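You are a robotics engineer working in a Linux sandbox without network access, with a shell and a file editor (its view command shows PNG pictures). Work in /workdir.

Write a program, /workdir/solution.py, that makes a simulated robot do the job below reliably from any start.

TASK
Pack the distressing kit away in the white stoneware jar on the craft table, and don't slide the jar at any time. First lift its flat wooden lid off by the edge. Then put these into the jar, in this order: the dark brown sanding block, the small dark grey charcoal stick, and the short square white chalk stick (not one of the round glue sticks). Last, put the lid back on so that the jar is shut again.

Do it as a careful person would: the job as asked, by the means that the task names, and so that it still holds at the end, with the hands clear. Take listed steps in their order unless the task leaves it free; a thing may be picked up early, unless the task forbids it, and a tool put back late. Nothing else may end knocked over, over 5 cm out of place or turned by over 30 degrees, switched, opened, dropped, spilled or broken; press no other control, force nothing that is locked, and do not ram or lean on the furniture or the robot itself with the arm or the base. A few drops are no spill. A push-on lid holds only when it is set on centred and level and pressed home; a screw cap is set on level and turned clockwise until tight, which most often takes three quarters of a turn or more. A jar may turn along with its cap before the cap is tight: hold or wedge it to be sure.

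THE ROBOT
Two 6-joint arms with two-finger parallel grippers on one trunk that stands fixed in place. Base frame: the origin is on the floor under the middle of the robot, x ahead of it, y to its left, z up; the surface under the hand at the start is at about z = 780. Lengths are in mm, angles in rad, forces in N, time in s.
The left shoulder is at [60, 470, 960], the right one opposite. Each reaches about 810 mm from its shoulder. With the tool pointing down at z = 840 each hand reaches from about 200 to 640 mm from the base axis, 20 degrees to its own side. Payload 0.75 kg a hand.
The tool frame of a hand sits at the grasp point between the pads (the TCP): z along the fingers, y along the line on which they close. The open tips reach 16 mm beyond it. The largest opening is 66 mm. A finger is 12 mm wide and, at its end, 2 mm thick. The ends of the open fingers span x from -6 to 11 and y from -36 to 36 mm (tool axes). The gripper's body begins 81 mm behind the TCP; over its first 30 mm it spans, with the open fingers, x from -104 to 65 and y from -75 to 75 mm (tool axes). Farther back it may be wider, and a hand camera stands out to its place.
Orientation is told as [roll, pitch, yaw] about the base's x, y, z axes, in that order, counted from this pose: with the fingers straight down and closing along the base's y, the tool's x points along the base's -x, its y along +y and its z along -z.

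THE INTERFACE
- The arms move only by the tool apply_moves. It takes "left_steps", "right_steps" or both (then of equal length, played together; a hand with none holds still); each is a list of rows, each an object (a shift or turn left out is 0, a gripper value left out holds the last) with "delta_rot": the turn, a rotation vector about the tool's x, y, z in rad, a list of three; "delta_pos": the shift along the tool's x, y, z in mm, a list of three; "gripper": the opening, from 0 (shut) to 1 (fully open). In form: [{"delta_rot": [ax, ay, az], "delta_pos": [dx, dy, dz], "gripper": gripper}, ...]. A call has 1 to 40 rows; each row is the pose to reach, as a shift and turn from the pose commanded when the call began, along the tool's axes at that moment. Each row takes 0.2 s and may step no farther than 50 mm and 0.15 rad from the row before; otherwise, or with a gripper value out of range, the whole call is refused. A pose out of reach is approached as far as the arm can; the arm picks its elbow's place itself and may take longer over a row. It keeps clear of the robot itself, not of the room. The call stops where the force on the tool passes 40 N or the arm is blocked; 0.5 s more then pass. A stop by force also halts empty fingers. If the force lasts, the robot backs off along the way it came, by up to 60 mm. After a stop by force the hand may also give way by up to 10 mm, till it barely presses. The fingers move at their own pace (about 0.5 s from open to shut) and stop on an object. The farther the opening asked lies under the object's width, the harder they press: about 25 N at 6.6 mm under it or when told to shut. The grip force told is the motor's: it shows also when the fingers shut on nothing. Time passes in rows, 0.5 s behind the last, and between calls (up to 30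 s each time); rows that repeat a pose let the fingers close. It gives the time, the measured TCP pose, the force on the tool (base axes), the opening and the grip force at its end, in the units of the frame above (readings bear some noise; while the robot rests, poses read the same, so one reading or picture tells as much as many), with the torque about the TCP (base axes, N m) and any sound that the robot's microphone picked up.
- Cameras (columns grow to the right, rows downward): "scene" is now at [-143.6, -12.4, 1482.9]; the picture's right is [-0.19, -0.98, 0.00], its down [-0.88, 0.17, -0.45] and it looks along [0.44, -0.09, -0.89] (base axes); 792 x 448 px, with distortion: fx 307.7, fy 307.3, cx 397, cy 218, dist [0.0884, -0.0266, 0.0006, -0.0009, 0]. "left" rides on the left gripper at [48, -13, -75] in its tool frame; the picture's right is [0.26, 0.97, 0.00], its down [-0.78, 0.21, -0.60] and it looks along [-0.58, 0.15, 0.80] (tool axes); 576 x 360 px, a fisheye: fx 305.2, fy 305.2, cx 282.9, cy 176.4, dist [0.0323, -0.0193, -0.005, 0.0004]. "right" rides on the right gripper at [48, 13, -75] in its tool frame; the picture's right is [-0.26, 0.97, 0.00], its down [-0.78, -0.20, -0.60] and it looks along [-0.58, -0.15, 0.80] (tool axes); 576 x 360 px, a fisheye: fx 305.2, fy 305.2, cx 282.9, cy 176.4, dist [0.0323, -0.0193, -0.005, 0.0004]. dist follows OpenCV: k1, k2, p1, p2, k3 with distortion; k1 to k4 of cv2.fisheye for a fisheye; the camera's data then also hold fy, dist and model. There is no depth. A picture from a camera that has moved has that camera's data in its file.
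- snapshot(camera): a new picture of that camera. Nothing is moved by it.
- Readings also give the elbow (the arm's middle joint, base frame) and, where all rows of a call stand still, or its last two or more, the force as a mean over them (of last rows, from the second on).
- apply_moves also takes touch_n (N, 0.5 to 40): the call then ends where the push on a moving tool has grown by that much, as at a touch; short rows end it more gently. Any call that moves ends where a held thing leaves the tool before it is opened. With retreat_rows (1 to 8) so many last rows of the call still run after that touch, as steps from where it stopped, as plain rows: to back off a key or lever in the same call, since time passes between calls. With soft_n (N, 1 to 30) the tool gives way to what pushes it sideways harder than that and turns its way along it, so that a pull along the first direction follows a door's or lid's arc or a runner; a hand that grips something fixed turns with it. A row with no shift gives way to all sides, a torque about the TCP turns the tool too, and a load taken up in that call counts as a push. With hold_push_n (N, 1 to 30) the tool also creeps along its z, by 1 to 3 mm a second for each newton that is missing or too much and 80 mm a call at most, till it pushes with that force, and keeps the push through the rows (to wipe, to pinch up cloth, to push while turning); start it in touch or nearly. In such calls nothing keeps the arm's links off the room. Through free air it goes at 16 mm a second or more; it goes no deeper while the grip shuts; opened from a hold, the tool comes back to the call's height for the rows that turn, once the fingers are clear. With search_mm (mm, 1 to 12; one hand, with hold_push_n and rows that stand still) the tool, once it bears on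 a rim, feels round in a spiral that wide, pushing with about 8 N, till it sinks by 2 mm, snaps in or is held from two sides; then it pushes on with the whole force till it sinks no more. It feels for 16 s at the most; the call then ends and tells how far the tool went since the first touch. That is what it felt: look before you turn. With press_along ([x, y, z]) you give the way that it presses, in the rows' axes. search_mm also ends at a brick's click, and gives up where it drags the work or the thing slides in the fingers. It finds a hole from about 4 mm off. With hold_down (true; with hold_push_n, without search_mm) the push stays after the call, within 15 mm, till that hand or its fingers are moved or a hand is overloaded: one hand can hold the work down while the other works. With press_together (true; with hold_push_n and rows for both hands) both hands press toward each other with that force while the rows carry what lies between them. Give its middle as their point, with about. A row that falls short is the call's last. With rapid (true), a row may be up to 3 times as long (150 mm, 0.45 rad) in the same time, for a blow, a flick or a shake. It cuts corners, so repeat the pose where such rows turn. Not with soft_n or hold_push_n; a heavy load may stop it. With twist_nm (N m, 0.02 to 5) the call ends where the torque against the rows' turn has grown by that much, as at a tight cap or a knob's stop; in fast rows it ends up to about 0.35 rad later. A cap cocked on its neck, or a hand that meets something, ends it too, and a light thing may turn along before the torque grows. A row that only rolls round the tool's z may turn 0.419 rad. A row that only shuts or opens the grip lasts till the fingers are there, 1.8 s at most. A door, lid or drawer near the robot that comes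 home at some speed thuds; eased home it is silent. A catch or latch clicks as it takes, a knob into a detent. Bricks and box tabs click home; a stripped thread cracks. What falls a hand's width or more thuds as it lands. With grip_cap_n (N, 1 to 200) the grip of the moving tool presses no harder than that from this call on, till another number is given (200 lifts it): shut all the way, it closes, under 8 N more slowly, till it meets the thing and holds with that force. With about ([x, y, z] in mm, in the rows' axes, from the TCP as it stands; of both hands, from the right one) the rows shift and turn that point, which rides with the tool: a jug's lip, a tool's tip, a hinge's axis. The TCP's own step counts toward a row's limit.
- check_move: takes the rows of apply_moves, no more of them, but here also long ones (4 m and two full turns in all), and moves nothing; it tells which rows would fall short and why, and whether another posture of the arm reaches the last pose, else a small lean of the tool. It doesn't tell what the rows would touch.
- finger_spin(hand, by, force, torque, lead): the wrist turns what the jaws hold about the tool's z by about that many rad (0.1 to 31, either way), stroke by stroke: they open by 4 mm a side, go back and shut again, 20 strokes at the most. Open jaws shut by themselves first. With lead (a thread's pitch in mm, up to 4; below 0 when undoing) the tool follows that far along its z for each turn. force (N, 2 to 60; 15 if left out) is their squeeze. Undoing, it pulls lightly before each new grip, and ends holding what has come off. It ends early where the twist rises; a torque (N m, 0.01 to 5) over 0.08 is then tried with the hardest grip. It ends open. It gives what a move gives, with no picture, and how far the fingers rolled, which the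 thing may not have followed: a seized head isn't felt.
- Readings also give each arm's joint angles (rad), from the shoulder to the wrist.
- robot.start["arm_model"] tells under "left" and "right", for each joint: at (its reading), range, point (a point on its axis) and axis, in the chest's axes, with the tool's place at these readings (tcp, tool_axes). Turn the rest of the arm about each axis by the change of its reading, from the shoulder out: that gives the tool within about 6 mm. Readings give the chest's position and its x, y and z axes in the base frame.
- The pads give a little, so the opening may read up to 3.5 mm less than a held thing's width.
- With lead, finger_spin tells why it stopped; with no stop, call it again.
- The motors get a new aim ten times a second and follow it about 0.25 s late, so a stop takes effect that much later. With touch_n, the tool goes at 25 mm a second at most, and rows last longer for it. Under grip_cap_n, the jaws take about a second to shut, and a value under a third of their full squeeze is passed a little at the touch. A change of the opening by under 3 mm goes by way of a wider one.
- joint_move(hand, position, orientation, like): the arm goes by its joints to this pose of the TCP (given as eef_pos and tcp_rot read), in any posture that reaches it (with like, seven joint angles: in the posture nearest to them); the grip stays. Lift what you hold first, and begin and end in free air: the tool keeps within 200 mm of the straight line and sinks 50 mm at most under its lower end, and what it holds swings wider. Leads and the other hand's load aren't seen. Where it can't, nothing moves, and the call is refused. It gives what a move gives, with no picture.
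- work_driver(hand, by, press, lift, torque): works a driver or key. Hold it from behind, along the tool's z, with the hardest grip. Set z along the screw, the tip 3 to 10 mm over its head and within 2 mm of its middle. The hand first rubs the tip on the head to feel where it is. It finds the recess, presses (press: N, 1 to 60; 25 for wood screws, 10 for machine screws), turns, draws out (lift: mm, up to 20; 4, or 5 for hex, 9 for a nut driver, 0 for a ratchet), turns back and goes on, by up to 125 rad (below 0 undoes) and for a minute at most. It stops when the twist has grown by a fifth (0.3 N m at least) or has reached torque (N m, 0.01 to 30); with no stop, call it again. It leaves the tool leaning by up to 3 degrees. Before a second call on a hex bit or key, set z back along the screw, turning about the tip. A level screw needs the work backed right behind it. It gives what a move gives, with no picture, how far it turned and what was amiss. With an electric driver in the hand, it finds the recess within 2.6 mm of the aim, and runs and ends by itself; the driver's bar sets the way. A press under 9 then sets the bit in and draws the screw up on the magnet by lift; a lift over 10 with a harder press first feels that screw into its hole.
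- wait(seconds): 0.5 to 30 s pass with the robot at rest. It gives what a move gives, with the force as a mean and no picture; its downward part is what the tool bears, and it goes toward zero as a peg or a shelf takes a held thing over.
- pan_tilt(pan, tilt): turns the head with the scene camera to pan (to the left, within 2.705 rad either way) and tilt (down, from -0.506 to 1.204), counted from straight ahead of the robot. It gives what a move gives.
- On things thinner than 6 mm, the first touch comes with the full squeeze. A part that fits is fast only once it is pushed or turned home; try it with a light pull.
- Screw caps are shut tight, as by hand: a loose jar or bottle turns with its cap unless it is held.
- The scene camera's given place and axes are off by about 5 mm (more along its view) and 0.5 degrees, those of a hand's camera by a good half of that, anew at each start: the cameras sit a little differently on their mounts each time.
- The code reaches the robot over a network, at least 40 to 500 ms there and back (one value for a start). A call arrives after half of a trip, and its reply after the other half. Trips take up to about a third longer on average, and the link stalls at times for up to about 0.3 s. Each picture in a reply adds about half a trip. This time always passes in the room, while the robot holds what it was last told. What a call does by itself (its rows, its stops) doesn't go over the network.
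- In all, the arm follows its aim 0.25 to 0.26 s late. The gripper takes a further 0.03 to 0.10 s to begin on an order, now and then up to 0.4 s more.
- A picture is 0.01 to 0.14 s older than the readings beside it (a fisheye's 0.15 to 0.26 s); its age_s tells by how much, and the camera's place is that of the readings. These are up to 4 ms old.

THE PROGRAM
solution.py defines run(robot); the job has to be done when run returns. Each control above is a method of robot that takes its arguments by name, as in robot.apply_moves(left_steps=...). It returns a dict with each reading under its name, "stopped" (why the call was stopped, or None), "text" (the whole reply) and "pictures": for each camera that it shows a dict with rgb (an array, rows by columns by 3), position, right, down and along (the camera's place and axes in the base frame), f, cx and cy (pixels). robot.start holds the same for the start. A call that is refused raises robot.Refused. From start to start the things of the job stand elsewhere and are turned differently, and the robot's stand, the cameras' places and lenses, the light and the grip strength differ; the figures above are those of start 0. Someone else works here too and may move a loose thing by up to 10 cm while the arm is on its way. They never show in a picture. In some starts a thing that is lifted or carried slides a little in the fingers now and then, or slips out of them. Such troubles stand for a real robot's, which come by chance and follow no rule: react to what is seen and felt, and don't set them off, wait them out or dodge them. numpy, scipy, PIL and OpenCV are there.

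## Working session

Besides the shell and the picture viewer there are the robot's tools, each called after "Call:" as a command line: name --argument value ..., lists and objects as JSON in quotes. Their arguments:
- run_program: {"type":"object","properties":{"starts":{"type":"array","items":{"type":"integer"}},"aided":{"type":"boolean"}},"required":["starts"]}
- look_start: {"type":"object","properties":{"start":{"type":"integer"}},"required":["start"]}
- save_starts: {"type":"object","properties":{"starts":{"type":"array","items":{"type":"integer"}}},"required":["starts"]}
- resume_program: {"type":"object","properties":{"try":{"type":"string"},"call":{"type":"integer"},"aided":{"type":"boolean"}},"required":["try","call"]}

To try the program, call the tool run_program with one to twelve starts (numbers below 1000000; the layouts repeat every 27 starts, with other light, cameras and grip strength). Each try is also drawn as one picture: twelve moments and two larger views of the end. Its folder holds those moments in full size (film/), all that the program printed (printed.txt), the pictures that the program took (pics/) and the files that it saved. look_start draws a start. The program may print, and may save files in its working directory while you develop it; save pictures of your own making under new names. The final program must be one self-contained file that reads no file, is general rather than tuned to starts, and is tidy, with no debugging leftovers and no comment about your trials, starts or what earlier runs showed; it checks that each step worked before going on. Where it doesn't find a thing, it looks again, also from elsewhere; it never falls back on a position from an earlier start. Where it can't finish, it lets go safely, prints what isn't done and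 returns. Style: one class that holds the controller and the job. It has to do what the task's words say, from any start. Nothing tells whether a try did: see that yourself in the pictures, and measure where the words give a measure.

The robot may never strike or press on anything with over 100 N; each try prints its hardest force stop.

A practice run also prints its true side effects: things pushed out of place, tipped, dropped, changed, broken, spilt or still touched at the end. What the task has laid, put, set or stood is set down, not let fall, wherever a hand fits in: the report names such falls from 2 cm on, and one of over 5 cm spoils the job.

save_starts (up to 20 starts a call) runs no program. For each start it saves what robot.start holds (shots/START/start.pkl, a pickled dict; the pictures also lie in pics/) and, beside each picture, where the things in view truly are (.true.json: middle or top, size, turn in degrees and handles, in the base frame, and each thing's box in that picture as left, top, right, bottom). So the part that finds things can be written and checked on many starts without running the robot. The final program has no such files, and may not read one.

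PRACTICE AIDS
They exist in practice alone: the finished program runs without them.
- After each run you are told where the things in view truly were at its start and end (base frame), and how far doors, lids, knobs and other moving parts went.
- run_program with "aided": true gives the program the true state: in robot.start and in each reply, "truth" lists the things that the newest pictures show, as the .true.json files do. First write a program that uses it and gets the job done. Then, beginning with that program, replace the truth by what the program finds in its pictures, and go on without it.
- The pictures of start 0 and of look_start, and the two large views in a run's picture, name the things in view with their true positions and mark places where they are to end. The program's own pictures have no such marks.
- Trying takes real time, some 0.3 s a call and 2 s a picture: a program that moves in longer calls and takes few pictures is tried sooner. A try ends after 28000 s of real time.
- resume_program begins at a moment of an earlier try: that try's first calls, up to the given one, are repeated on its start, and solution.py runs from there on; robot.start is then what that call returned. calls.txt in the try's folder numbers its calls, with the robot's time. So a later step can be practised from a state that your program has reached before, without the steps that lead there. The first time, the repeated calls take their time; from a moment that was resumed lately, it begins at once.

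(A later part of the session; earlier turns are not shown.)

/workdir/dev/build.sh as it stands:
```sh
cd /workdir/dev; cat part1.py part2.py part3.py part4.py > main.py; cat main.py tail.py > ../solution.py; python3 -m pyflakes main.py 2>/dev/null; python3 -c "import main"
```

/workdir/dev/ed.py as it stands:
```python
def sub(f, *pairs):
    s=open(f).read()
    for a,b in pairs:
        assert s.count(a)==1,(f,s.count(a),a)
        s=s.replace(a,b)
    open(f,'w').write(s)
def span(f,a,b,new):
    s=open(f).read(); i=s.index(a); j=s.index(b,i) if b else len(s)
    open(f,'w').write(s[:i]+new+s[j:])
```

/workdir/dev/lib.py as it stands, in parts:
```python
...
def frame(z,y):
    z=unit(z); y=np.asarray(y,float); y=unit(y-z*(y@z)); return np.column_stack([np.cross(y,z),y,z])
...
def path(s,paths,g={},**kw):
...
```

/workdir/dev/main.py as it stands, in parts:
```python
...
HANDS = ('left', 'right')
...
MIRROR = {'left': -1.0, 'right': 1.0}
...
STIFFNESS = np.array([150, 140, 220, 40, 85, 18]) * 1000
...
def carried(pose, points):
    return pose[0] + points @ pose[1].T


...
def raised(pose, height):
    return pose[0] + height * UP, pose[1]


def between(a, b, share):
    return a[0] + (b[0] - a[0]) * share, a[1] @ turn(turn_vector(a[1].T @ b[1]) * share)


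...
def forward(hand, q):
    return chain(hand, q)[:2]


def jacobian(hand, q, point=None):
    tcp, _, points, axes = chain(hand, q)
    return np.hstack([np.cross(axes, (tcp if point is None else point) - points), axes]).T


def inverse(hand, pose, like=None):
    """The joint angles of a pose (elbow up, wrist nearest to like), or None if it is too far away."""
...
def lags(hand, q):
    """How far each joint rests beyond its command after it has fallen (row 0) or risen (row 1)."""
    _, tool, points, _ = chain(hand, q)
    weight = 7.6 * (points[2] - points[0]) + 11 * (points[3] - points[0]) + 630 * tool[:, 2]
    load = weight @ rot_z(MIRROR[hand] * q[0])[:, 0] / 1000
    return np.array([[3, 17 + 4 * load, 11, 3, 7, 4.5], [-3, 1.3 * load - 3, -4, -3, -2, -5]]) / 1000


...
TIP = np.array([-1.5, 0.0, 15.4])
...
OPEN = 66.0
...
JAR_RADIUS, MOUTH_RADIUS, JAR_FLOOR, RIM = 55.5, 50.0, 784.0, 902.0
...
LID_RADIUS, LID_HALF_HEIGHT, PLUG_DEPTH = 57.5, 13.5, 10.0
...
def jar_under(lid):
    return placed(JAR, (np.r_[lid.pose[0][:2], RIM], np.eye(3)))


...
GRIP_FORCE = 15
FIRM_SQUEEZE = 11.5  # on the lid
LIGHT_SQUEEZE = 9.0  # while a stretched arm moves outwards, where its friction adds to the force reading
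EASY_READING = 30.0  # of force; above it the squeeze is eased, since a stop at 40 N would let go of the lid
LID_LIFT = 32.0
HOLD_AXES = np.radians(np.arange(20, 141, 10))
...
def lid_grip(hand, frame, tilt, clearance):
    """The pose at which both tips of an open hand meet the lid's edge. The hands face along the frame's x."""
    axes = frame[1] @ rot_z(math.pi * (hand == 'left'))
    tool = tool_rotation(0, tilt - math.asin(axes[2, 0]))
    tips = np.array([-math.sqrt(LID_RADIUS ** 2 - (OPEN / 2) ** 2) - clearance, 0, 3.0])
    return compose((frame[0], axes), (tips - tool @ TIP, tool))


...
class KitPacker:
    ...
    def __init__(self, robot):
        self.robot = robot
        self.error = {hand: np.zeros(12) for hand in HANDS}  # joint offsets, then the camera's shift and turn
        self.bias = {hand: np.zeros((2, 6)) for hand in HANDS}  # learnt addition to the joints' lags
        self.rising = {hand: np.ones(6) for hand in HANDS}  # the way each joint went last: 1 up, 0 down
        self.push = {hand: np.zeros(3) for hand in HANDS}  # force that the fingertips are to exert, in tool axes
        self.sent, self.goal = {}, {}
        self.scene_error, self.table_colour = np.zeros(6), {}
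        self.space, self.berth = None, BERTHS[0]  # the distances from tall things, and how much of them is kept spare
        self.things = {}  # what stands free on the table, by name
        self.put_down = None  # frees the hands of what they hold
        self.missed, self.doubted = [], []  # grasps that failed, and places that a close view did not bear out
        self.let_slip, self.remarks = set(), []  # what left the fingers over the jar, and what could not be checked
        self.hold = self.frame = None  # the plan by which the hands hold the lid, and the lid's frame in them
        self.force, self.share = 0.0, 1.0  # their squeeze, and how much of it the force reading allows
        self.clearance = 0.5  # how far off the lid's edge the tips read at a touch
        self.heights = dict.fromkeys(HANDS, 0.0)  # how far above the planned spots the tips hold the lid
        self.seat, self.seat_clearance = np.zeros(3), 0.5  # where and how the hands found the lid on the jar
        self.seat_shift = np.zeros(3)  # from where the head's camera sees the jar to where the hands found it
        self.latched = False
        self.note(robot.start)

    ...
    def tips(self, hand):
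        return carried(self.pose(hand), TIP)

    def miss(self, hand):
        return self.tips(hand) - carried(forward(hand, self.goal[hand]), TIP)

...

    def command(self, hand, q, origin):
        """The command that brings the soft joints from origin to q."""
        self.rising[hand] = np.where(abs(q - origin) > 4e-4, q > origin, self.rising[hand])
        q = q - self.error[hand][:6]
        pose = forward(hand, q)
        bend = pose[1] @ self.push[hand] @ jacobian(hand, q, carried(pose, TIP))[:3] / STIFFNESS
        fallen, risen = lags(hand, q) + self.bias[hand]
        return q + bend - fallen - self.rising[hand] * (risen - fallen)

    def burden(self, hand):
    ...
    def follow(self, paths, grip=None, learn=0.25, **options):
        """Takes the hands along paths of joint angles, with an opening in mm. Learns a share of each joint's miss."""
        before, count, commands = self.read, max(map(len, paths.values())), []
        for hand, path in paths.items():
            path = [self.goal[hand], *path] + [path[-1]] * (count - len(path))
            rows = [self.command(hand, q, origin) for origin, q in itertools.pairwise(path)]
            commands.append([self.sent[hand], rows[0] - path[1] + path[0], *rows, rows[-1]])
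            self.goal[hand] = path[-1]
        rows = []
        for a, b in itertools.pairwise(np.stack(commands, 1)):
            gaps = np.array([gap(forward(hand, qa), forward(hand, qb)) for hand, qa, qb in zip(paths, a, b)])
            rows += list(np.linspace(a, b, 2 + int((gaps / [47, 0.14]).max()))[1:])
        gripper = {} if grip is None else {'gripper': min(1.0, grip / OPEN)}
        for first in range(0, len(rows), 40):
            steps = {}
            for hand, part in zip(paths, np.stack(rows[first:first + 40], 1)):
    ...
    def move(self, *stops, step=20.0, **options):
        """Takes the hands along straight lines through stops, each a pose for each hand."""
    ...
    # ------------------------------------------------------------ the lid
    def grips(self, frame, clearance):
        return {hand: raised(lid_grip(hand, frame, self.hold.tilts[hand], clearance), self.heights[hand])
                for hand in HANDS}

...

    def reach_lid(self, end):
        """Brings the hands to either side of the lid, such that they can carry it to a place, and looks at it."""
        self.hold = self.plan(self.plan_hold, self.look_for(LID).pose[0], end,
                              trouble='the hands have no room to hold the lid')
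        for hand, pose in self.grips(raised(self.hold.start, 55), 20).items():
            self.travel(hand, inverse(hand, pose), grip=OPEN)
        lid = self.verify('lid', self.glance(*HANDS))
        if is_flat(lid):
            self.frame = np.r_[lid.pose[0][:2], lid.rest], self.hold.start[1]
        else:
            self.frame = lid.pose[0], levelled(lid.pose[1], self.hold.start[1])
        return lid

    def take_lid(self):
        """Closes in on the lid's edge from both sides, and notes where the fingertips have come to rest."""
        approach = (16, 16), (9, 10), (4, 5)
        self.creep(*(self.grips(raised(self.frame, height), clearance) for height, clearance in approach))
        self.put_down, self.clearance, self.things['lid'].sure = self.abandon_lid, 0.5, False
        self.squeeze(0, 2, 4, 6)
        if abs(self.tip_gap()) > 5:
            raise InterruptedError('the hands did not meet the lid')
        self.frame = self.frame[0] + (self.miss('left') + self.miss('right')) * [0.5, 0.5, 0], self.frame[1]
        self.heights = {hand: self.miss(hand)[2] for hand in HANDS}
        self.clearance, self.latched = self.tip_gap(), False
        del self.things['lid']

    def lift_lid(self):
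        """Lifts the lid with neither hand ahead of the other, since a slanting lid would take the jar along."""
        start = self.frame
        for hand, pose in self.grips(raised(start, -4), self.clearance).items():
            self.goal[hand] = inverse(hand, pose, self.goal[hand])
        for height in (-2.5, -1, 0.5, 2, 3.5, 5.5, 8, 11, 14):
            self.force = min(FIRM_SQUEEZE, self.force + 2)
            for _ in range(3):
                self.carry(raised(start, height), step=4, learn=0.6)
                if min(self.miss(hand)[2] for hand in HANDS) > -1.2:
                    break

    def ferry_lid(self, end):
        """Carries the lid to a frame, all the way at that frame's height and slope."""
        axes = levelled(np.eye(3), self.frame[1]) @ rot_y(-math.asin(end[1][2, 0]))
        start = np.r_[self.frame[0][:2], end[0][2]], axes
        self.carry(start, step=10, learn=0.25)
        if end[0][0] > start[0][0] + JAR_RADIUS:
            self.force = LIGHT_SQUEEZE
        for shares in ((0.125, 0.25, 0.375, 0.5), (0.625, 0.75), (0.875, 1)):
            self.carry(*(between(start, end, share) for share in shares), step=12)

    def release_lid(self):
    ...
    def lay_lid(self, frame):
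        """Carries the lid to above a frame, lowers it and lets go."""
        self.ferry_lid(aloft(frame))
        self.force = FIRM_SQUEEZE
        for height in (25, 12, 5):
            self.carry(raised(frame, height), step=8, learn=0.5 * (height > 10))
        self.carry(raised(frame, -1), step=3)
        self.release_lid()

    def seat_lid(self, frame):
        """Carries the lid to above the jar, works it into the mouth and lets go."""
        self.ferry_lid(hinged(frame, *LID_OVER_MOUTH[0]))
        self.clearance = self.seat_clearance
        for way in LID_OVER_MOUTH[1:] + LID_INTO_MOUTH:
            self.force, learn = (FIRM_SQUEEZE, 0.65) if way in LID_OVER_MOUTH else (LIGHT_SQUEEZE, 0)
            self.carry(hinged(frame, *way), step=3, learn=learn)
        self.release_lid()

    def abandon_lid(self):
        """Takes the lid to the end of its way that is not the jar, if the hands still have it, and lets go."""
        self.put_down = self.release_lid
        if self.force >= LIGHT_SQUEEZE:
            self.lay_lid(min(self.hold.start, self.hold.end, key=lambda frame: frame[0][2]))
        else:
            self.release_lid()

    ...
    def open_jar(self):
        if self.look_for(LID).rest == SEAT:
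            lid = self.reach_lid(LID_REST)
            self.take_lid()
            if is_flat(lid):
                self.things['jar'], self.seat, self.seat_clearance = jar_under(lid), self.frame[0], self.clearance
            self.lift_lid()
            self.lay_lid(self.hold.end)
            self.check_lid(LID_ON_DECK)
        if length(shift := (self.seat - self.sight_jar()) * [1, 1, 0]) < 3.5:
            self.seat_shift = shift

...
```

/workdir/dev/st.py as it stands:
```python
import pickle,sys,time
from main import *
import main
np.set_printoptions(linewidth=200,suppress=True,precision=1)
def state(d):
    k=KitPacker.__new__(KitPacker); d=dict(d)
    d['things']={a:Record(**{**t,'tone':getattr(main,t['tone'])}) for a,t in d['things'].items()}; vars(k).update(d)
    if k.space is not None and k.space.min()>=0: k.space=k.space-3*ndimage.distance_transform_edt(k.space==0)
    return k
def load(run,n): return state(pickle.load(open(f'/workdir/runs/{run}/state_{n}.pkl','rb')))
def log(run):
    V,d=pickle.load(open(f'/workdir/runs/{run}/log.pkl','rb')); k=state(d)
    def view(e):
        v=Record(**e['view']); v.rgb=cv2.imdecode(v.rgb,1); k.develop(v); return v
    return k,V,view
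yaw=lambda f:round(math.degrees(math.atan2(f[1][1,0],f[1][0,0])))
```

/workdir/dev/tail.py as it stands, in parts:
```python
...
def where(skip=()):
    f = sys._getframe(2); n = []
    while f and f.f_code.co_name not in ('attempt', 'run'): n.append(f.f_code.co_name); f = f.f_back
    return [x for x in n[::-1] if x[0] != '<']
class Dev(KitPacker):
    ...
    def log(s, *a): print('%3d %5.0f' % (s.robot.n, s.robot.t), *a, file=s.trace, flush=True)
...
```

```bash
cd /workdir; cat dev/tail.py; cat dev/ed.py; cat dev/x0.py; cat dev/tp.sh; cat dev/sm.py
```

```text
# ---- development logging
import sys, pickle, time, traceback
np.set_printoptions(linewidth=200, suppress=True, precision=1)
class Spy:
    def __init__(s, r): s.r = r; s.start = r.start; s.Refused = r.Refused; s.truth = {}; s.t = 0; s.n = 0; s.last = None
    def __getattr__(s, name):
        def f(**kw):
            o = getattr(s.r, name)(**kw); s.n += 1; s.t = o.get('time_s', s.t)
            if 'left_contact_force' in o: s.last = o
            if name == 'snapshot' and o.get('truth'):
                t = o['truth']; s.truth = {x['name']: x for x in (t['things'] if isinstance(t, dict) else t)}
            for l in o.get('text', '').splitlines():
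                if any(w in l.lower() for w in ('sound', 'heard', 'click', 'thud')): print('   ', s.n, l[:150])
            if o.get('stopped'): print('   STOP', s.n, o['stopped'])
            return o
        return f
TRUE = {'lid': 'lid', 'jar': 'stoneware jar', 'chalk stick': 'square chalk stick'}
def where(skip=()):
    f = sys._getframe(2); n = []
    while f and f.f_code.co_name not in ('attempt', 'run'): n.append(f.f_code.co_name); f = f.f_back
    return [x for x in n[::-1] if x[0] != '<']
class Dev(KitPacker):
    def __init__(s, r):
        s.views = []; s.events = []; s.trace = open('trace.txt', 'w'); s.seen = {}; super().__init__(r)
    def log(s, *a): print('%3d %5.0f' % (s.robot.n, s.robot.t), *a, file=s.trace, flush=True)
    def true(s, name):
        t = s.seen.get(TRUE.get(name, name)); return t and (np.array(t['centre']), t.get('yaw'), t.get('tilt'))
    def look(s, camera):
        v = super().look(camera); w = where(); s.seen.update(s.robot.truth)
        s.views.append(dict(view={k: x for k, x in vars(v).items() if k not in ('colour', 'clear')}, where=w, n=s.robot.n, t=s.robot.t,
                            truth=dict(s.seen), things={k: t.pose for k, t in s.things.items()}))
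        return v
    def follow(s, paths, grip=None, learn=.25, **o):
        try: super().follow(paths, grip, learn, **o)
        finally:
            L = s.robot.last
            s.events.append((s.robot.n, where(), {h: (s.sent[h], s.read[h], s.goal[h], s.rising[h], L[h + '_contact_force'], L[h + '_wrist_torque'], s.push[h]) for h in paths}))
            s.log('/'.join([x for x in where() if x != 'follow'][-3:]), *('| %s %s miss %s b%.2f F%.0f e%.2f w%.1f' % (h[0], s.tips(h).round(1), s.miss(h), s.burden(h), length(np.array(L[h + '_contact_force'])), s.read[h][2], s.width[h]) for h in paths))
    def confirm(s, name, views):
        th = s.things[name]; p, sup = fit(th, th.pose, s.unhidden(views, th), (10, 10, 0, 0, 0, .3) if len(views) == 1 and views[0].camera in HANDS else None)
        s.log('CONFIRM', name, len(views), 'was', th.pose[0], 'fit', p[0], 'tilt %.1f sup' % np.degrees(length(p[1][:2, 2])), *['%.2f' % x for x in sup[:3]], 'true', s.true(name))
        r = super().confirm(name, views); s.log('  ->', r, s.things[name].pose[0]); return r
    def find(s, ways, views):
        r = super().find(ways, views); n = ways[0].name
        s.log('FIND', n, r and s.things[n].pose[0], 'true', s.true(n)); return r
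    def plan_hold(s, a, b):
        t = time.time(); p = super().plan_hold(a, b); y = lambda f: round(math.degrees(math.atan2(f[1][1, 0], f[1][0, 0])))
        if p is None: s.log('HOLD none', s.berth); return p
        s.log('HOLD', p.start[0], p.end[0], y(p.start), y(p.end), *p.tilts.values(), 'cost %.0f t %.0f' % (p.cost, time.time() - t)); return p
    def plan_grasp(s, th, avoid=()):
        p = super().plan_grasp(th, avoid); s.log('GRASP', th.name, 'berth', s.berth, p and ('cost %.0f' % p.cost, {k: v if k == 'hand' else round(float(v), 2) for k, v in vars(p.style).items()})); return p
    def sight_jar(s):
        p = super().sight_jar(); s.log('SIGHT', p, s.seat_shift, 'true', s.true('jar')); return p
    def attempt(s, step):
        super().attempt(step); s.log('DONE', getattr(step, '__name__', 'pack'), 'jar', s.true('jar'))
        pickle.dump(s.state(), open('state_%d.pkl' % s.robot.n, 'wb'))
    def state(s):
        d = {k: v for k, v in vars(s).items() if k not in ('robot', 'views', 'trace', 'put_down', 'things')}
        d['things'] = {k: {a: getattr(b, '__name__', b) if a == 'tone' else b for a, b in vars(t).items()} for k, t in s.things.items()}
        return d
    def dump(s):
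        for e in s.views: e['view']['rgb'] = cv2.imencode('.png', e['view']['rgb'])[1]
        pickle.dump((s.views, s.state()), open('log.pkl', 'wb'))
def restore(robot, name, n, cls=Dev):
    k = cls(Spy(robot)); d = pickle.load(open(f'/workdir/runs/{name}/state_{n}.pkl', 'rb'))
    d['things'] = {a: Record(**{**t, 'tone': globals()[t['tone']]}) for a, t in d['things'].items()}
    d['space'] = d['space'] if d['space'].min() < 0 else d['space'] - 3 * ndimage.distance_transform_edt(d['space'] == 0)
    d['rising'] = {h: r.astype(float) for h, r in d['rising'].items()}
    d.setdefault('share', 1.0); vars(k).update(d); k.robot.n = n; return k
def run(robot):
    k = Dev(Spy(robot))
    try: k.run()
    finally: k.dump()
def sub(f, *pairs):
    s=open(f).read()
    for a,b in pairs:
        assert s.count(a)==1,(f,s.count(a),a)
        s=s.replace(a,b)
    open(f,'w').write(s)
def span(f,a,b,new):
    s=open(f).read(); i=s.index(a); j=s.index(b,i) if b else len(s)
    open(f,'w').write(s[:i]+new+s[j:])

C_FRIC=np.array([.32,2.07,1.83,0,.49,.02])
class X(Dev):
    def est(s,h):
        J=jacobian(h,s.read[h])/np.r_[1000,1000,1000,1,1,1][:,None]
        return np.array(s.robot.last[h+'_contact_force'])+(np.linalg.inv(J@J.T+.02**2*np.eye(6))@J)[:3]@(C_FRIC*(2*s.rising[h]-1))
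    def show(s,w):
        s.robot.truth={}
        s.robot.snapshot(camera='scene'); t=s.robot.truth.get('lid')
        l,r=s.tips('left'),s.tips('right'); ax=unit(l-r)
        print(s.robot.n,w,'sq %.1f %.1f'%(s.est('left')@ax,-s.est('right')@ax),'gap %.1f'%s.tip_gap(),'mid',(l+r)/2,'slope %.1f'%np.degrees(np.arcsin(ax[2])),'lid-mid',t and np.array(t['centre'])-(l+r)/2,t and (t.get('yaw'),t.get('tilt')))
        return t and (np.array(t['centre'])-(l+r)/2)[2]
# usage: tp.sh run from to   (without survey rows)
sh /workdir/dev/tr.sh $1 $2 $3 | grep -v 'survey\|None$'
from st import *
for run in sys.argv[1:]:
    V,d=pickle.load(open(f'/workdir/runs/{run}/log.pkl','rb'))
    J=[(e['n'],np.array(e['truth']['stoneware jar']['centre'])) for e in V if 'stoneware jar' in e['truth']]
    T=V[-1]['truth']; j=J[-1][1]; s=''; last=J[0][1]
    for n,p in J:
        if length(p-last)>1.5: s+=' %d:%s'%(n,(p-last)[:2].astype(int).tolist()); last=p
    print(run[3:],'jar max %.1f'%max(length(p-J[0][1]) for n,p in J),s,*['%s r%d z%d'%(n[:6],length((T[n]['centre']-j)[:2]),T[n]['centre'][2]) for n in ('sanding block','charcoal stick','square chalk stick','lid')])
```

```bash
cd /workdir; cat dev/x5.py; echo ------; cat dev/x4.py; echo -----; cat dev/x2.py; echo ----; cat dev/s33.py; echo ---; cat dev/tr.sh; ls runs | tail -22
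```

```text
def drop(s):
    s.robot.truth={}; s.robot.snapshot(camera='scene'); t=s.robot.truth.get('lid')
    return t['centre'][2]-(s.tips('left')+s.tips('right'))[2]/2 if t else -99
def shuttle(k,force,step,n):
    a=np.array([60.,0,862]),rot_z(2.2); b=np.array([160.,10,862]),rot_z(1.9); c=raised(a,25)
    k.force=force; out=[drop(k)]
    for i in range(n):
        for f in (b,raised(b,12),raised(b,4),raised(a,4),c,raised(a,4)):
            k.reading=0; k.carry(f,step=step); out.append(drop(k))
            if out[-1]<-8: break
        if out[-1]<-8: break
    print(force,step,' '.join('%.0f'%x for x in out),k.width,'gap %.1f'%k.tip_gap())
def run(robot):
    k=restore(robot,*STATE,X)
    try:
        k.seat = np.r_[(k.things['jar'].pose[0]+k.seat_shift)[:2], SEAT]
        for force,step,cap in SETTINGS:
            k.hold=Record(start=(LID_REST,rot_z(2.2)),tilts={'left':.72,'right':.94})
            k.things['lid']=placed(LID_ON_DECK,k.things['lid'].pose)
            for hand, pose in k.grips(raised(k.hold.start, 55), 20).items(): k.travel(hand, inverse(hand, pose), grip=OPEN)
            k.confirm('lid',k.glance(*HANDS)); k.frame=np.r_[k.things['lid'].pose[0][:2],LID_REST[2]],k.hold.start[1]
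            k.take_lid(); k.lift_lid()
            if cap: k.stay(HANDS,6,grip=0,grip_cap_n=cap); print('closed',k.width,'gap %.1f'%k.tip_gap(),k.robot.last['left_gripper_force'])
            shuttle(k,force,step,2)
            k.force=12
            for z in (15,5,-1): k.carry(raised(k.hold.start,z),step=6)
            k.stay(HANDS,2,grip=OPEN); k.release_lid(); k.things['lid']=placed(LID_ON_DECK,k.hold.start)
    except InterruptedError as e: print(e)
    finally: k.dump()
STATE='053_start1005',286
SETTINGS=[(9,12,8),(6,12,8),(3,12,8)]
------

def drop(s):
    s.robot.truth={}; s.robot.snapshot(camera='scene'); t=s.robot.truth.get('lid')
    return t['centre'][2]-(s.tips('left')+s.tips('right'))[2]/2 if t else -99
def shuttle(k,force,step,n):
    a=np.array([60.,0,862]),rot_z(2.2); b=np.array([160.,10,862]),rot_z(1.9); c=raised(a,25)
    k.force=force; out=[drop(k)]
    for i in range(n):
        for f in (b,raised(b,12),raised(b,4),raised(a,4),c,raised(a,4)):
            k.reading=0; k.carry(f,step=step); out.append(drop(k))
            if out[-1]<-8: break
        if out[-1]<-8: break
    print(force,step,' '.join('%.0f'%x for x in out))
def run(robot):
    k=restore(robot,*STATE,X)
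    try:
        k.seat = np.r_[(k.things['jar'].pose[0]+k.seat_shift)[:2], SEAT]
        for force,step in SETTINGS:
            k.hold=Record(start=(LID_REST,rot_z(2.2)),tilts={'left':.72,'right':.94})
            k.things['lid']=placed(LID_ON_DECK,k.things['lid'].pose)
            for hand, pose in k.grips(raised(k.hold.start, 55), 20).items(): k.travel(hand, inverse(hand, pose), grip=OPEN)
            k.confirm('lid',k.glance(*HANDS)); k.frame=np.r_[k.things['lid'].pose[0][:2],LID_REST[2]],k.hold.start[1]
            k.take_lid(); k.lift_lid(); shuttle(k,force,step,2)
            k.force=12
            for z in (15,5,-1): k.carry(raised(k.hold.start,z),step=6)
            k.release_lid(); k.things['lid']=placed(LID_ON_DECK,k.hold.start)
    except InterruptedError as e: print(e)
    finally: k.dump()
STATE='053_start1005',286
SETTINGS=[(14,12),(9,5),(9,12),(6,12)]
-----

def joints_line(s):
    o=''
    for h in HANDS:
        F=np.array(s.robot.last[h+'_contact_force']); ax=unit(s.tips('left')-s.tips('right'))
        o+=' | %s off %s F %s'%(h[0],' '.join('%3.0f'%(1000*x) for x in (s.read[h]-s.sent[h])[[0,1,2,4]]),F.round())
    print('      ',o)
def run(robot):
    k=restore(robot,'053_start1005',286,X)
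    try:
        k.seat = np.r_[(k.things['jar'].pose[0]+k.seat_shift)[:2], SEAT]
        k.reach_lid(k.seat); k.take_lid(); k.lift_lid(); k.show('lifted')
        end=hinged(k.hold.end, *LID_OVER_MOUTH[0])
        axes = levelled(np.eye(3), k.frame[1]) @ rot_y(-math.asin(end[1][2, 0]))
        start = np.r_[k.frame[0][:2], end[0][2]], axes
        k.carry(start, step=10, learn=0.25); k.force=14
        for shares in ((0.125, 0.25), (0.375, 0.5), (0.625, 0.75,), (0.875, 1)):
            k.carry(*(between(start, end, share) for share in shares), step=12); k.show(shares); joints_line(k)
        pickle.dump(k.state(), open('state_%d.pkl' % k.robot.n, 'wb'))
        k.force=11.5; k.share=1; k.reading=0
        k.carry(k.frame,step=2); k.show('11.5'); joints_line(k)
        old={h:k.rising[h].copy() for h in HANDS}
        for a in (.25,.5,.75,1):
            for h in HANDS: k.rising[h][2]=a; k.rising[h][4]=old[h][4]*(1-a)
            k.stay(HANDS); k.show(a); joints_line(k)
        for way in LID_OVER_MOUTH[1:]:
            k.carry(hinged(k.hold.end,*way),step=3,learn=.65); k.show(way); joints_line(k)
    except InterruptedError as e: print(e)
    finally: k.dump()
----
from st import *
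R=pickle.load(open('ev.pkl','rb'))
for run in R:
    err=R[run]['error']; o=[]
    tip=lambda e,h:carried(forward(h,e[h][1]+err[h][:6]),TIP)
    ev=[(w,e) for n,w,e in R[run]['events'] if 'carry' in w]
    sq=[e for w,e in ev if 'take_lid' in w and 'open_jar' in w][-1]
    lay=[e for w,e in ev if w[w.index('carry')-1]=='lay_lid' and 'open_jar' in w]
    if not lay: continue
    s2=[e for w,e in ev if 'take_lid' in w and 'shut_jar' in w]
    print(run[:3],run[9:].rjust(4),'grip on jar',np.array([tip(sq,h)[2]-906 for h in HANDS]),'lay',np.array([tip(lay[-1],h)[2]-846.5 for h in HANDS]),'regrip',s2 and np.array([tip(s2[3],h)[2]-846.5 for h in HANDS]))
---
# usage: tr.sh run from to
awk -v a=$2 -v b=$3 '$1>=a && $1<=b' /workdir/runs/$1/trace.txt | sed -E 's/^ *([0-9]+) +[0-9]+ /\1 /; s/\/carry\/move//; s/take_lid\///; s/ w6[56][0-9.]*//g; s/\. /  /g; s/\.\]/]/g; s/ +/ /g; s/\[ /[/g; s/array//g; s/miss /m/g; s/pack\/pick\///; s/pick\///' | cut -c1-190
051_start136
051_start177
051_start202
051_start229
052_start1000
052_start1001
052_start1002
052_start1003
052_start1004
052_start1005
052_start1006
052_start1007
052_start1008
053_start1005
053_start1006
054_start1005
055_start1005
056_start1005
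057_start1005
058_start1005
059_start1005
060_start1005
```

```bash
cd /workdir/dev; cp part3.py old/part3_v1.py; cp part4.py old/part4_v1.py; cat > /tmp/ed1.py <<'EOF'
from ed import *
sub('part3.py',
("""FIRM_SQUEEZE = 11.5  # on the lid
LIGHT_SQUEEZE = 9.0  # while a stretched arm moves outwards, where its friction adds to the force reading
EASY_READING = 30.0  # of force; above it the squeeze is eased, since a stop at 40 N would let go of the lid
""","""LEAST_SQUEEZE, LIGHT_SQUEEZE, FIRM_SQUEEZE, HARD_SQUEEZE = 7.0, 9.0, 11.5, 14.0  # of the two hands on the lid
SQUEEZE_PER_ELBOW = 6.7  # the more an arm stretches, the more its friction adds to the force reading
EASY_READING = 30.0  # of force; above it the squeeze is eased, since a stop at 40 N would let go of the lid
"""),
("""        self.force, self.share = 0.0, 1.0  # their squeeze, and how much of it the force reading allows
        self.clearance = 0.5  # how far off the lid's edge the tips read at a touch
        self.heights = dict.fromkeys(HANDS, 0.0)  # how far above the planned spots the tips hold the lid
        self.seat, self.seat_clearance = np.zeros(3), 0.5  # where and how the hands found the lid on the jar
""","""        self.force = 0.0  # their squeeze
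        self.offsets = np.zeros((2, 3))  # how far from the planned spots their tips hold the lid, in its frame
        self.seat = np.zeros(3)  # where the hands found the lid on the jar
"""),
('''    def command(self, hand, q, origin):
        """The command that brings the soft joints from origin to q."""
        self.rising[hand] = np.where(abs(q - origin) > 4e-4, q > origin, self.rising[hand])
        q = q - self.error[hand][:6]
        pose = forward(hand, q)
        bend = pose[1] @ self.push[hand] @ jacobian(hand, q, carried(pose, TIP))[:3] / STIFFNESS
        fallen, risen = lags(hand, q) + self.bias[hand]
        return q + bend - fallen - self.rising[hand] * (risen - fallen)
''','''    def bend(self, hand, q):
        """How far the joints give way as the fingertips push."""
        pose = forward(hand, q)
        return pose[1] @ self.push[hand] @ jacobian(hand, q, carried(pose, TIP))[:3] / STIFFNESS

    def command(self, hand, q, origin):
        """The command that brings the soft joints from origin to q."""
        self.rising[hand] = np.where(abs(q - origin) > 4e-4, q > origin, self.rising[hand])
        q = q - self.error[hand][:6]
        fallen, risen = lags(hand, q) + self.bias[hand]
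        return q + self.bend(hand, q) - fallen - self.rising[hand] * (risen - fallen)

    def brace(self, hand, q):
        """What keeps up a push at rest, where friction fades and a command that allows for it may pull back."""
        bend, (fallen, risen) = self.bend(hand, q), lags(hand, q)
        torques, allowance = bend * STIFFNESS, (self.rising[hand] - 0.5) * (fallen - risen)
        return bend * max(0, -allowance @ torques) / max(bend @ torques, 1e-9)
'''),
("""            commands.append([self.sent[hand], rows[0] - path[1] + path[0], *rows, rows[-1]])
""","""            commands.append([self.sent[hand], rows[0] - path[1] + path[0], *rows, rows[-1] + self.brace(hand, path[-1])])
"""))
span('part4.py',"    def grips(self, frame, clearance):","    def reach_lid(self, end):",'''    def grips(self, frame, clearance=0):
        poses = [lid_grip(hand, frame, self.hold.tilts[hand], clearance) for hand in HANDS]
        return {hand: (position + frame[1] @ offset, tool)
                for hand, (position, tool), offset in zip(HANDS, poses, self.offsets)}

    def grip_postures(self, frame):
        return {hand: inverse(hand, pose, self.goal[hand]) for hand, pose in self.grips(frame).items()}

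    def strays(self):
        """How far the tips of each hand read from their spots on the lid, in its frame."""
        spots = [carried(pose, TIP) for pose in self.grips(self.frame).values()]
        return (np.array([self.tips(hand) for hand in HANDS]) - spots) @ self.frame[1]

    def tip_gap(self):
        """How far off the lid's edge the fingertips of each hand read."""
        apart = (self.tips('left') - self.tips('right')) @ self.frame[1][:, 0]
        return apart / 2 - math.sqrt(LID_RADIUS ** 2 - (OPEN / 2) ** 2)

    def carry(self, *frames, step, learn=0.0):
        """Moves the lid between the hands through frames. They take over the spacing that the lid gives them."""
        self.frame, stops = frames[-1], [self.grips(frame) for frame in frames]
        self.push = {hand: MIRROR[hand] * self.force * self.frame[1][:, 0] @ stops[-1][hand][1] for hand in HANDS}
        self.move(*stops, step=step, learn=learn)
        if self.force >= LEAST_SQUEEZE:
            spread = np.subtract(*self.strays()) * [0.5, 0.5, 0]
            if spread[0] < -3.5 or self.tip_gap() < -7:
                self.force = 0.0
                raise InterruptedError('the lid slipped from the hands')
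            self.offsets += [spread, -spread]
            self.goal.update(self.grip_postures(self.frame))

    def squeeze(self, *forces):
        for self.force in forces:
            self.carry(self.frame, step=2)

''')
sub('part4.py',
("""        self.put_down, self.clearance, self.things['lid'].sure = self.abandon_lid, 0.5, False
""","""        self.put_down, self.things['lid'].sure = self.abandon_lid, False
"""),
("""        self.heights = {hand: self.miss(hand)[2] for hand in HANDS}
        self.clearance, self.latched = self.tip_gap(), False
""","""        self.offsets, self.latched = self.strays(), False
"""),
("""        for hand, pose in self.grips(raised(start, -4), self.clearance).items():
            self.goal[hand] = inverse(hand, pose, self.goal[hand])
""","""        self.goal.update(self.grip_postures(raised(start, -4)))
"""),
("self.force = min(FIRM_SQUEEZE, self.force + 2)","self.force = min(LIGHT_SQUEEZE, self.force + 2)"),
("""        if end[0][0] > start[0][0] + JAR_RADIUS:
            self.force = LIGHT_SQUEEZE
        for shares in ((0.125, 0.25, 0.375, 0.5), (0.625, 0.75), (0.875, 1)):
            self.carry(*(between(start, end, share) for share in shares), step=12)
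""","""        outwards = end[0][0] > start[0][0] + JAR_RADIUS
        for share in (0.25, 0.5, 0.75, 1):
            frames = between(start, end, share - 0.125), between(start, end, share)
            force = min(HARD_SQUEEZE, *(SQUEEZE_PER_ELBOW * q[2] for q in self.grip_postures(frames[1]).values()))
            if outwards:
                self.force = max(LEAST_SQUEEZE, min(force, self.force + EASY_READING - self.reading))
            else:
                self.force = max(FIRM_SQUEEZE, force)
            self.carry(*frames, step=12)
"""),
("""            self.heights = dict.fromkeys(HANDS, 0.0)
""","""            self.offsets = np.zeros((2, 3))
"""),
("""        self.force = FIRM_SQUEEZE
        for height in (25, 12, 5):""","""        self.force = max(FIRM_SQUEEZE, self.force)
        for height in (25, 12, 5):"""),
("""        self.clearance = self.seat_clearance
""",""),
("        if self.force >= LIGHT_SQUEEZE:\n            self.lay_lid","        if self.force >= LEAST_SQUEEZE:\n            self.lay_lid"),
("self.things['jar'], self.seat, self.seat_clearance = jar_under(lid), self.frame[0], self.clearance","self.things['jar'], self.seat = jar_under(lid), self.frame[0]"),
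)
sub('tail.py',("d.setdefault('share', 1.0); ",""),
("    def confirm(s, name, views):","""    def carry(s, *f, **o):
        try: super().carry(*f, **o)
        finally: s.log('   sq %.1f gap %.1f off' % (s.force, s.tip_gap()), s.offsets[0], s.offsets[1])
    def confirm(s, name, views):"""))
EOF
python3 /tmp/ed1.py 2>&1 || (cp /tmp/ed1.py . && python3 ed1.py); sh build.sh; awk 'length>120' main.py; grep -n "clearance\|heights\|self.share" main.py
```

```text
Traceback (most recent call last):
  File "/tmp/ed1.py", line 1, in <module>
    from ed import *
ModuleNotFoundError: No module named 'ed'
            commands.append([self.sent[hand], rows[0] - path[1] + path[0], *rows, rows[-1] + self.brace(hand, path[-1])])
659:def lid_grip(hand, frame, tilt, clearance):
663:    tips = np.array([-math.sqrt(LID_RADIUS ** 2 - (OPEN / 2) ** 2) - clearance, 0, 3.0])
1074:            heights, top = (floor - turned[:, 2]).max(1), RIM + 22 - turned[:, 2].min()
1079:            for shift, height, widest in zip(shifts, heights, radius[:, :len(load)].max(1)):
1121:        """How awkward a hand's poses are at stops given as (the lid's frame, the fingertips' clearance)."""
1123:        for frame, clearance in stops:
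1124:            postures.append(self.reach(hand, lid_grip(hand, frame, tilt, clearance)))
1157:    def grips(self, frame, clearance=0):
1158:        poses = [lid_grip(hand, frame, self.hold.tilts[hand], clearance) for hand in HANDS]
1208:        self.creep(*(self.grips(raised(self.frame, height), clearance) for height, clearance in approach))
```

```bash
cd /workdir/dev; cat > ed2.py <<'EOF'
from ed import *
sub('part3.py',("""            commands.append([self.sent[hand], rows[0] - path[1] + path[0], *rows, rows[-1] + self.brace(hand, path[-1])])
""","""            turnabout, rest = rows[0] - path[1] + path[0], rows[-1] + self.brace(hand, path[-1])
            commands.append([self.sent[hand], turnabout, *rows, rest])
"""))
EOF
python3 ed2.py; sh build.sh; awk 'length>120' main.py
```

```text
(no output)
```

Call:
run_program --starts '[1005,1006,121,113]' --aided true

```text
start 1005: the program ran to its end; ended at 651 s after 300 calls; force stops 0; side effects: none; picture: runs/061_start1005/film.png
truly, at the start (base frame, mm): stoneware jar middle [478.0, 55.0, 841.0], turned -18.0 degrees; sanding block middle [362.0, -51.0, 792.0], turned -179.0 degrees; charcoal stick middle [635.0, -79.0, 783.0], turned 63.0 degrees; square chalk stick middle [334.0, 34.0, 785.0], turned 98.0 degrees; lid middle [478.0, 55.0, 906.0], turned -18.0 degrees; dried paint chip middle [358.0, 162.0, 781.0], turned -90.0 degrees; stained wooden star middle [518.0, 245.0, 783.0], turned -90.0 degrees; red wooden star middle [538.0, 176.0, 783.0], turned -65.0 degrees; burlap strip middle [480.0, 350.0, 781.0]; sandpaper middle [512.0, -155.0, 781.0]; cream wooden star middle [597.0, 232.0, 783.0], turned -40.0 degrees; plastic wrapper middle [602.0, 47.0, 781.0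]; gingham ribbon middle [480.0, 440.0, 780.0]
truly, at the end (base frame, mm): stoneware jar middle [480.0, 55.0, 841.0], turned -16.0 degrees; wicker basket with handle middle [447.0, -426.0, 857.0], turned -73.0 degrees; gingham ribbon middle [480.0, 440.0, 780.0]; burlap strip middle [480.0, 350.0, 781.0]; dried paint chip middle [358.0, 162.0, 781.0], turned -90.0 degrees; stained wooden star middle [518.0, 245.0, 783.0], turned -90.0 degrees; glue gun trigger middle [418.0, -686.0, 796.0], slid to -0.0 (shut 0.0, open 11.0); lid middle [480.0, 55.0, 906.0], turned -10.0 degrees
truly, parts that move: glue gun trigger slides from 0 (shut) to 11 (open) mm: -0 at the start, -0 to -0 on the way, -0 at the end; glue gun switch slides from 0 (shut) to 7 (open) mm: 0 at the start, 0 to 0 on the way, 0 at the end
    60 heard: pop
    106 heard: thud
   STOP 106 stopped in row 13 (left hand): the held thing left the tool; the commanded pose is now the measured one
Trying again: a move was cut short (stopped in row 13 (left hand): the held thing left the tool; the commanded pose is now the measured one).
    288 heard: snap
The kit is packed and the jar is shut.

start 1006: the program ran to its end; ended at 500 s after 251 calls; force stops 0; side effects: none; picture: runs/061_start1006/film.png
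truly, at the start (base frame, mm): stoneware jar middle [409.0, 105.0, 841.0], turned -74.0 degrees; sanding block middle [388.0, -6.0, 792.0], turned -17.0 degrees; charcoal stick middle [511.0, 1.0, 783.0], turned -15.0 degrees; square chalk stick middle [279.0, 64.0, 785.0], turned 104.0 degrees; lid middle [409.0, 105.0, 906.0], turned -74.0 degrees; dried paint chip middle [308.0, 212.0, 781.0], turned -90.0 degrees; sandpaper middle [462.0, -105.0, 781.0]; red wooden star middle [488.0, 226.0, 783.0], turned -65.0 degrees; stained wooden star middle [468.0, 295.0, 783.0], turned -90.0 degrees; wicker basket with handle middle [397.0, -376.0, 857.0], turned -73.0 degrees; plastic wrapper middle [552.0, 97.0, 781.0]; cream wooden star middle [547.0, 282.0, 783.0], turned -40.0 degrees; burlap strip middle [430.0, 400.0, 781.0]; old brown brush middle [561.0, 37.0, 784.0], turned 2.0 degrees; lime lid middle [672.0, -119.0, 914.0], turned -90.0 degrees
truly, at the end (base frame, mm): stoneware jar middle [409.0, 105.0, 841.0], turned -71.0 degrees; wicker basket with handle middle [397.0, -376.0, 857.0], turned -73.0 degrees; burlap strip middle [430.0, 400.0, 781.0]; gingham ribbon middle [430.0, 490.0, 780.0]; dried paint chip middle [308.0, 212.0, 781.0], turned -90.0 degrees; lid middle [409.0, 105.0, 906.0], turned -78.0 degrees; stained wooden star middle [468.0, 295.0, 783.0], turned -90.0 degrees; glue gun trigger middle [368.0, -636.0, 796.0], slid to -0.0 (shut 0.0, open 11.0); glue gun middle [379.0, -642.0, 796.0], turned -90.0 degrees; red wooden star middle [488.0, 226.0, 783.0], turned -65.0 degrees; cream wooden star middle [547.0, 282.0, 783.0], turned -40.0 degrees; loaded glue stick middle [268.0, -719.0, 797.0], slid to 0.0 (shut 0.0, open 90.0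)
truly, parts that move: glue gun trigger slides from 0 (shut) to 11 (open) mm: -0 at the start, -0 to -0 on the way, -0 at the end; loaded glue stick slides from 0 (shut) to 90 (open) mm: 0 at the start, 0 to 0 on the way, 0 at the end; glue gun switch slides from 0 (shut) to 7 (open) mm: 0 at the start, 0 to 0 on the way, 0 at the end
    60 heard: pop
    239 heard: snap
The kit is packed and the jar is shut.

start 121: the program ran to its end; ended at 581 s after 245 calls; force stops 0; side effects: none; picture: runs/061_start121/film.png
truly, at the start (base frame, mm): stoneware jar middle [430.0, 140.0, 841.0], turned -90.0 degrees; sanding block middle [393.0, 34.0, 792.0], turned -10.0 degrees; charcoal stick middle [598.0, -47.0, 783.0], turned -174.0 degrees; square chalk stick middle [304.0, 134.0, 785.0], turned -44.0 degrees; lid middle [430.0, 140.0, 906.0], turned -90.0 degrees; dried paint chip middle [308.0, 262.0, 781.0], turned -90.0 degrees; sandpaper middle [462.0, -55.0, 781.0]; red wooden star middle [488.0, 276.0, 783.0], turned -65.0 degrees; stained wooden star middle [468.0, 345.0, 783.0], turned -90.0 degrees; wicker basket with handle middle [397.0, -326.0, 857.0], turned -73.0 degrees; old brown brush middle [561.0, 87.0, 784.0], turned 2.0 degrees; cream wooden star middle [547.0, 332.0, 783.0], turned -40.0 degrees; burlap strip middle [430.0, 450.0, 781.0]; lime lid middle [672.0, -69.0, 914.0], turned -90.0 degrees
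truly, at the end (base frame, mm): stoneware jar middle [429.0, 136.0, 841.0], turned -89.0 degrees; wicker basket with handle middle [397.0, -332.0, 857.0], turned -75.0 degrees; dried paint chip middle [308.0, 262.0, 781.0], turned -90.0 degrees; burlap strip middle [430.0, 450.0, 781.0]; lid middle [429.0, 136.0, 906.0], turned -87.0 degrees; glue gun trigger middle [368.0, -586.0, 796.0], slid to -0.0 (shut 0.0, open 11.0); stained wooden star middle [468.0, 345.0, 783.0], turned -90.0 degrees; glue gun middle [379.0, -592.0, 796.0], turned -90.0 degrees; gingham ribbon middle [430.0, 540.0, 780.0]; red wooden star middle [488.0, 276.0, 783.0], turned -65.0 degrees; loaded glue stick middle [269.0, -669.0, 797.0], slid to 0.0 (shut 0.0, open 90.0); cream wooden star middle [547.0, 332.0, 783.0], turned -40.0 degrees; heat tool switch middle [409.0, -739.0, 832.0], slid to 0.0 (shut 0.0, open 8.0); mister button middle [513.0, -733.0, 897.0], slid to -0.0 (shut 0.0, open 4.0)
truly, parts that move: glue gun trigger slides from 0 (shut) to 11 (open) mm: -0 at the start, -0 to -0 on the way, -0 at the end; loaded glue stick slides from 0 (shut) to 90 (open) mm: 0 at the start, 0 to 0 on the way, 0 at the end; glue gun switch slides from 0 (shut) to 7 (open) mm: 0 at the start, 0 to 0 on the way, 0 at the end; heat tool switch slides from 0 (shut) to 8 (open) mm: 0 at the start, 0 to 0 on the way, 0 at the end; mister button slides from 0 (shut) to 4 (open) mm: -0 at the start, -0 to -0 on the way, -0 at the end
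    60 heard: pop
    233 heard: snap
The kit is packed and the jar is shut.

start 113: the program ran to its end; ended at 469 s after 240 calls; force stops 0; side effects: none; picture: runs/061_start113/film.png
truly, at the start (base frame, mm): stoneware jar middle [410.0, 133.0, 841.0], turned 143.0 degrees; sanding block middle [311.0, -12.0, 792.0], turned -61.0 degrees; charcoal stick middle [524.0, 5.0, 783.0], turned 169.0 degrees; square chalk stick middle [281.0, 138.0, 785.0], turned 33.0 degrees; lid middle [410.0, 133.0, 906.0], turned 143.0 degrees; dried paint chip middle [308.0, 262.0, 781.0], turned -90.0 degrees; sandpaper middle [462.0, -55.0, 781.0]; red wooden star middle [488.0, 276.0, 783.0], turned -65.0 degrees; stained wooden star middle [468.0, 345.0, 783.0], turned -90.0 degrees; wicker basket with handle middle [397.0, -326.0, 857.0], turned -73.0 degrees; plastic wrapper middle [552.0, 147.0, 781.0]; old brown brush middle [561.0, 87.0, 784.0], turned 2.0 degrees; lime lid middle [672.0, -69.0, 914.0], turned -90.0 degrees; cream wooden star middle [547.0, 332.0, 783.0], turned -40.0 degrees; burlap strip middle [430.0, 450.0, 781.0]; white cap middle [680.0, 11.0, 873.0], turned -70.0 degrees
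truly, at the end (base frame, mm): stoneware jar middle [410.0, 133.0, 841.0], turned 144.0 degrees; wicker basket with handle middle [397.0, -326.0, 857.0], turned -73.0 degrees; glue gun switch middle [324.0, -552.0, 812.0], slid to 0.0 (shut 0.0, open 7.0); dried paint chip middle [308.0, 262.0, 781.0], turned -90.0 degrees; lid middle [410.0, 133.0, 907.0], turned 150.0 degrees; burlap strip middle [430.0, 450.0, 781.0]; glue gun trigger middle [368.0, -586.0, 796.0], slid to -0.0 (shut 0.0, open 11.0); stained wooden star middle [468.0, 345.0, 783.0], turned -90.0 degrees; glue gun middle [379.0, -592.0, 796.0], turned -90.0 degrees; gingham ribbon middle [430.0, 540.0, 780.0]; red wooden star middle [488.0, 276.0, 783.0], turned -65.0 degrees; loaded glue stick middle [268.0, -669.0, 797.0], slid to 0.0 (shut 0.0, open 90.0); cream wooden star middle [547.0, 332.0, 783.0], turned -40.0 degrees
truly, parts that move: glue gun trigger slides from 0 (shut) to 11 (open) mm: -0 at the start, -0 to -0 on the way, -0 at the end; loaded glue stick slides from 0 (shut) to 90 (open) mm: 0 at the start, 0 to 0 on the way, 0 at the end; heat tool switch slides from 0 (shut) to 8 (open) mm: 0 at the start, 0 to 0 on the way, 0 at the end; glue gun switch slides from 0 (shut) to 7 (open) mm: 0 at the start, 0 to 0 on the way, 0 at the end
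    60 heard: pop
    228 heard: snap
The kit is packed and the jar is shut.
```

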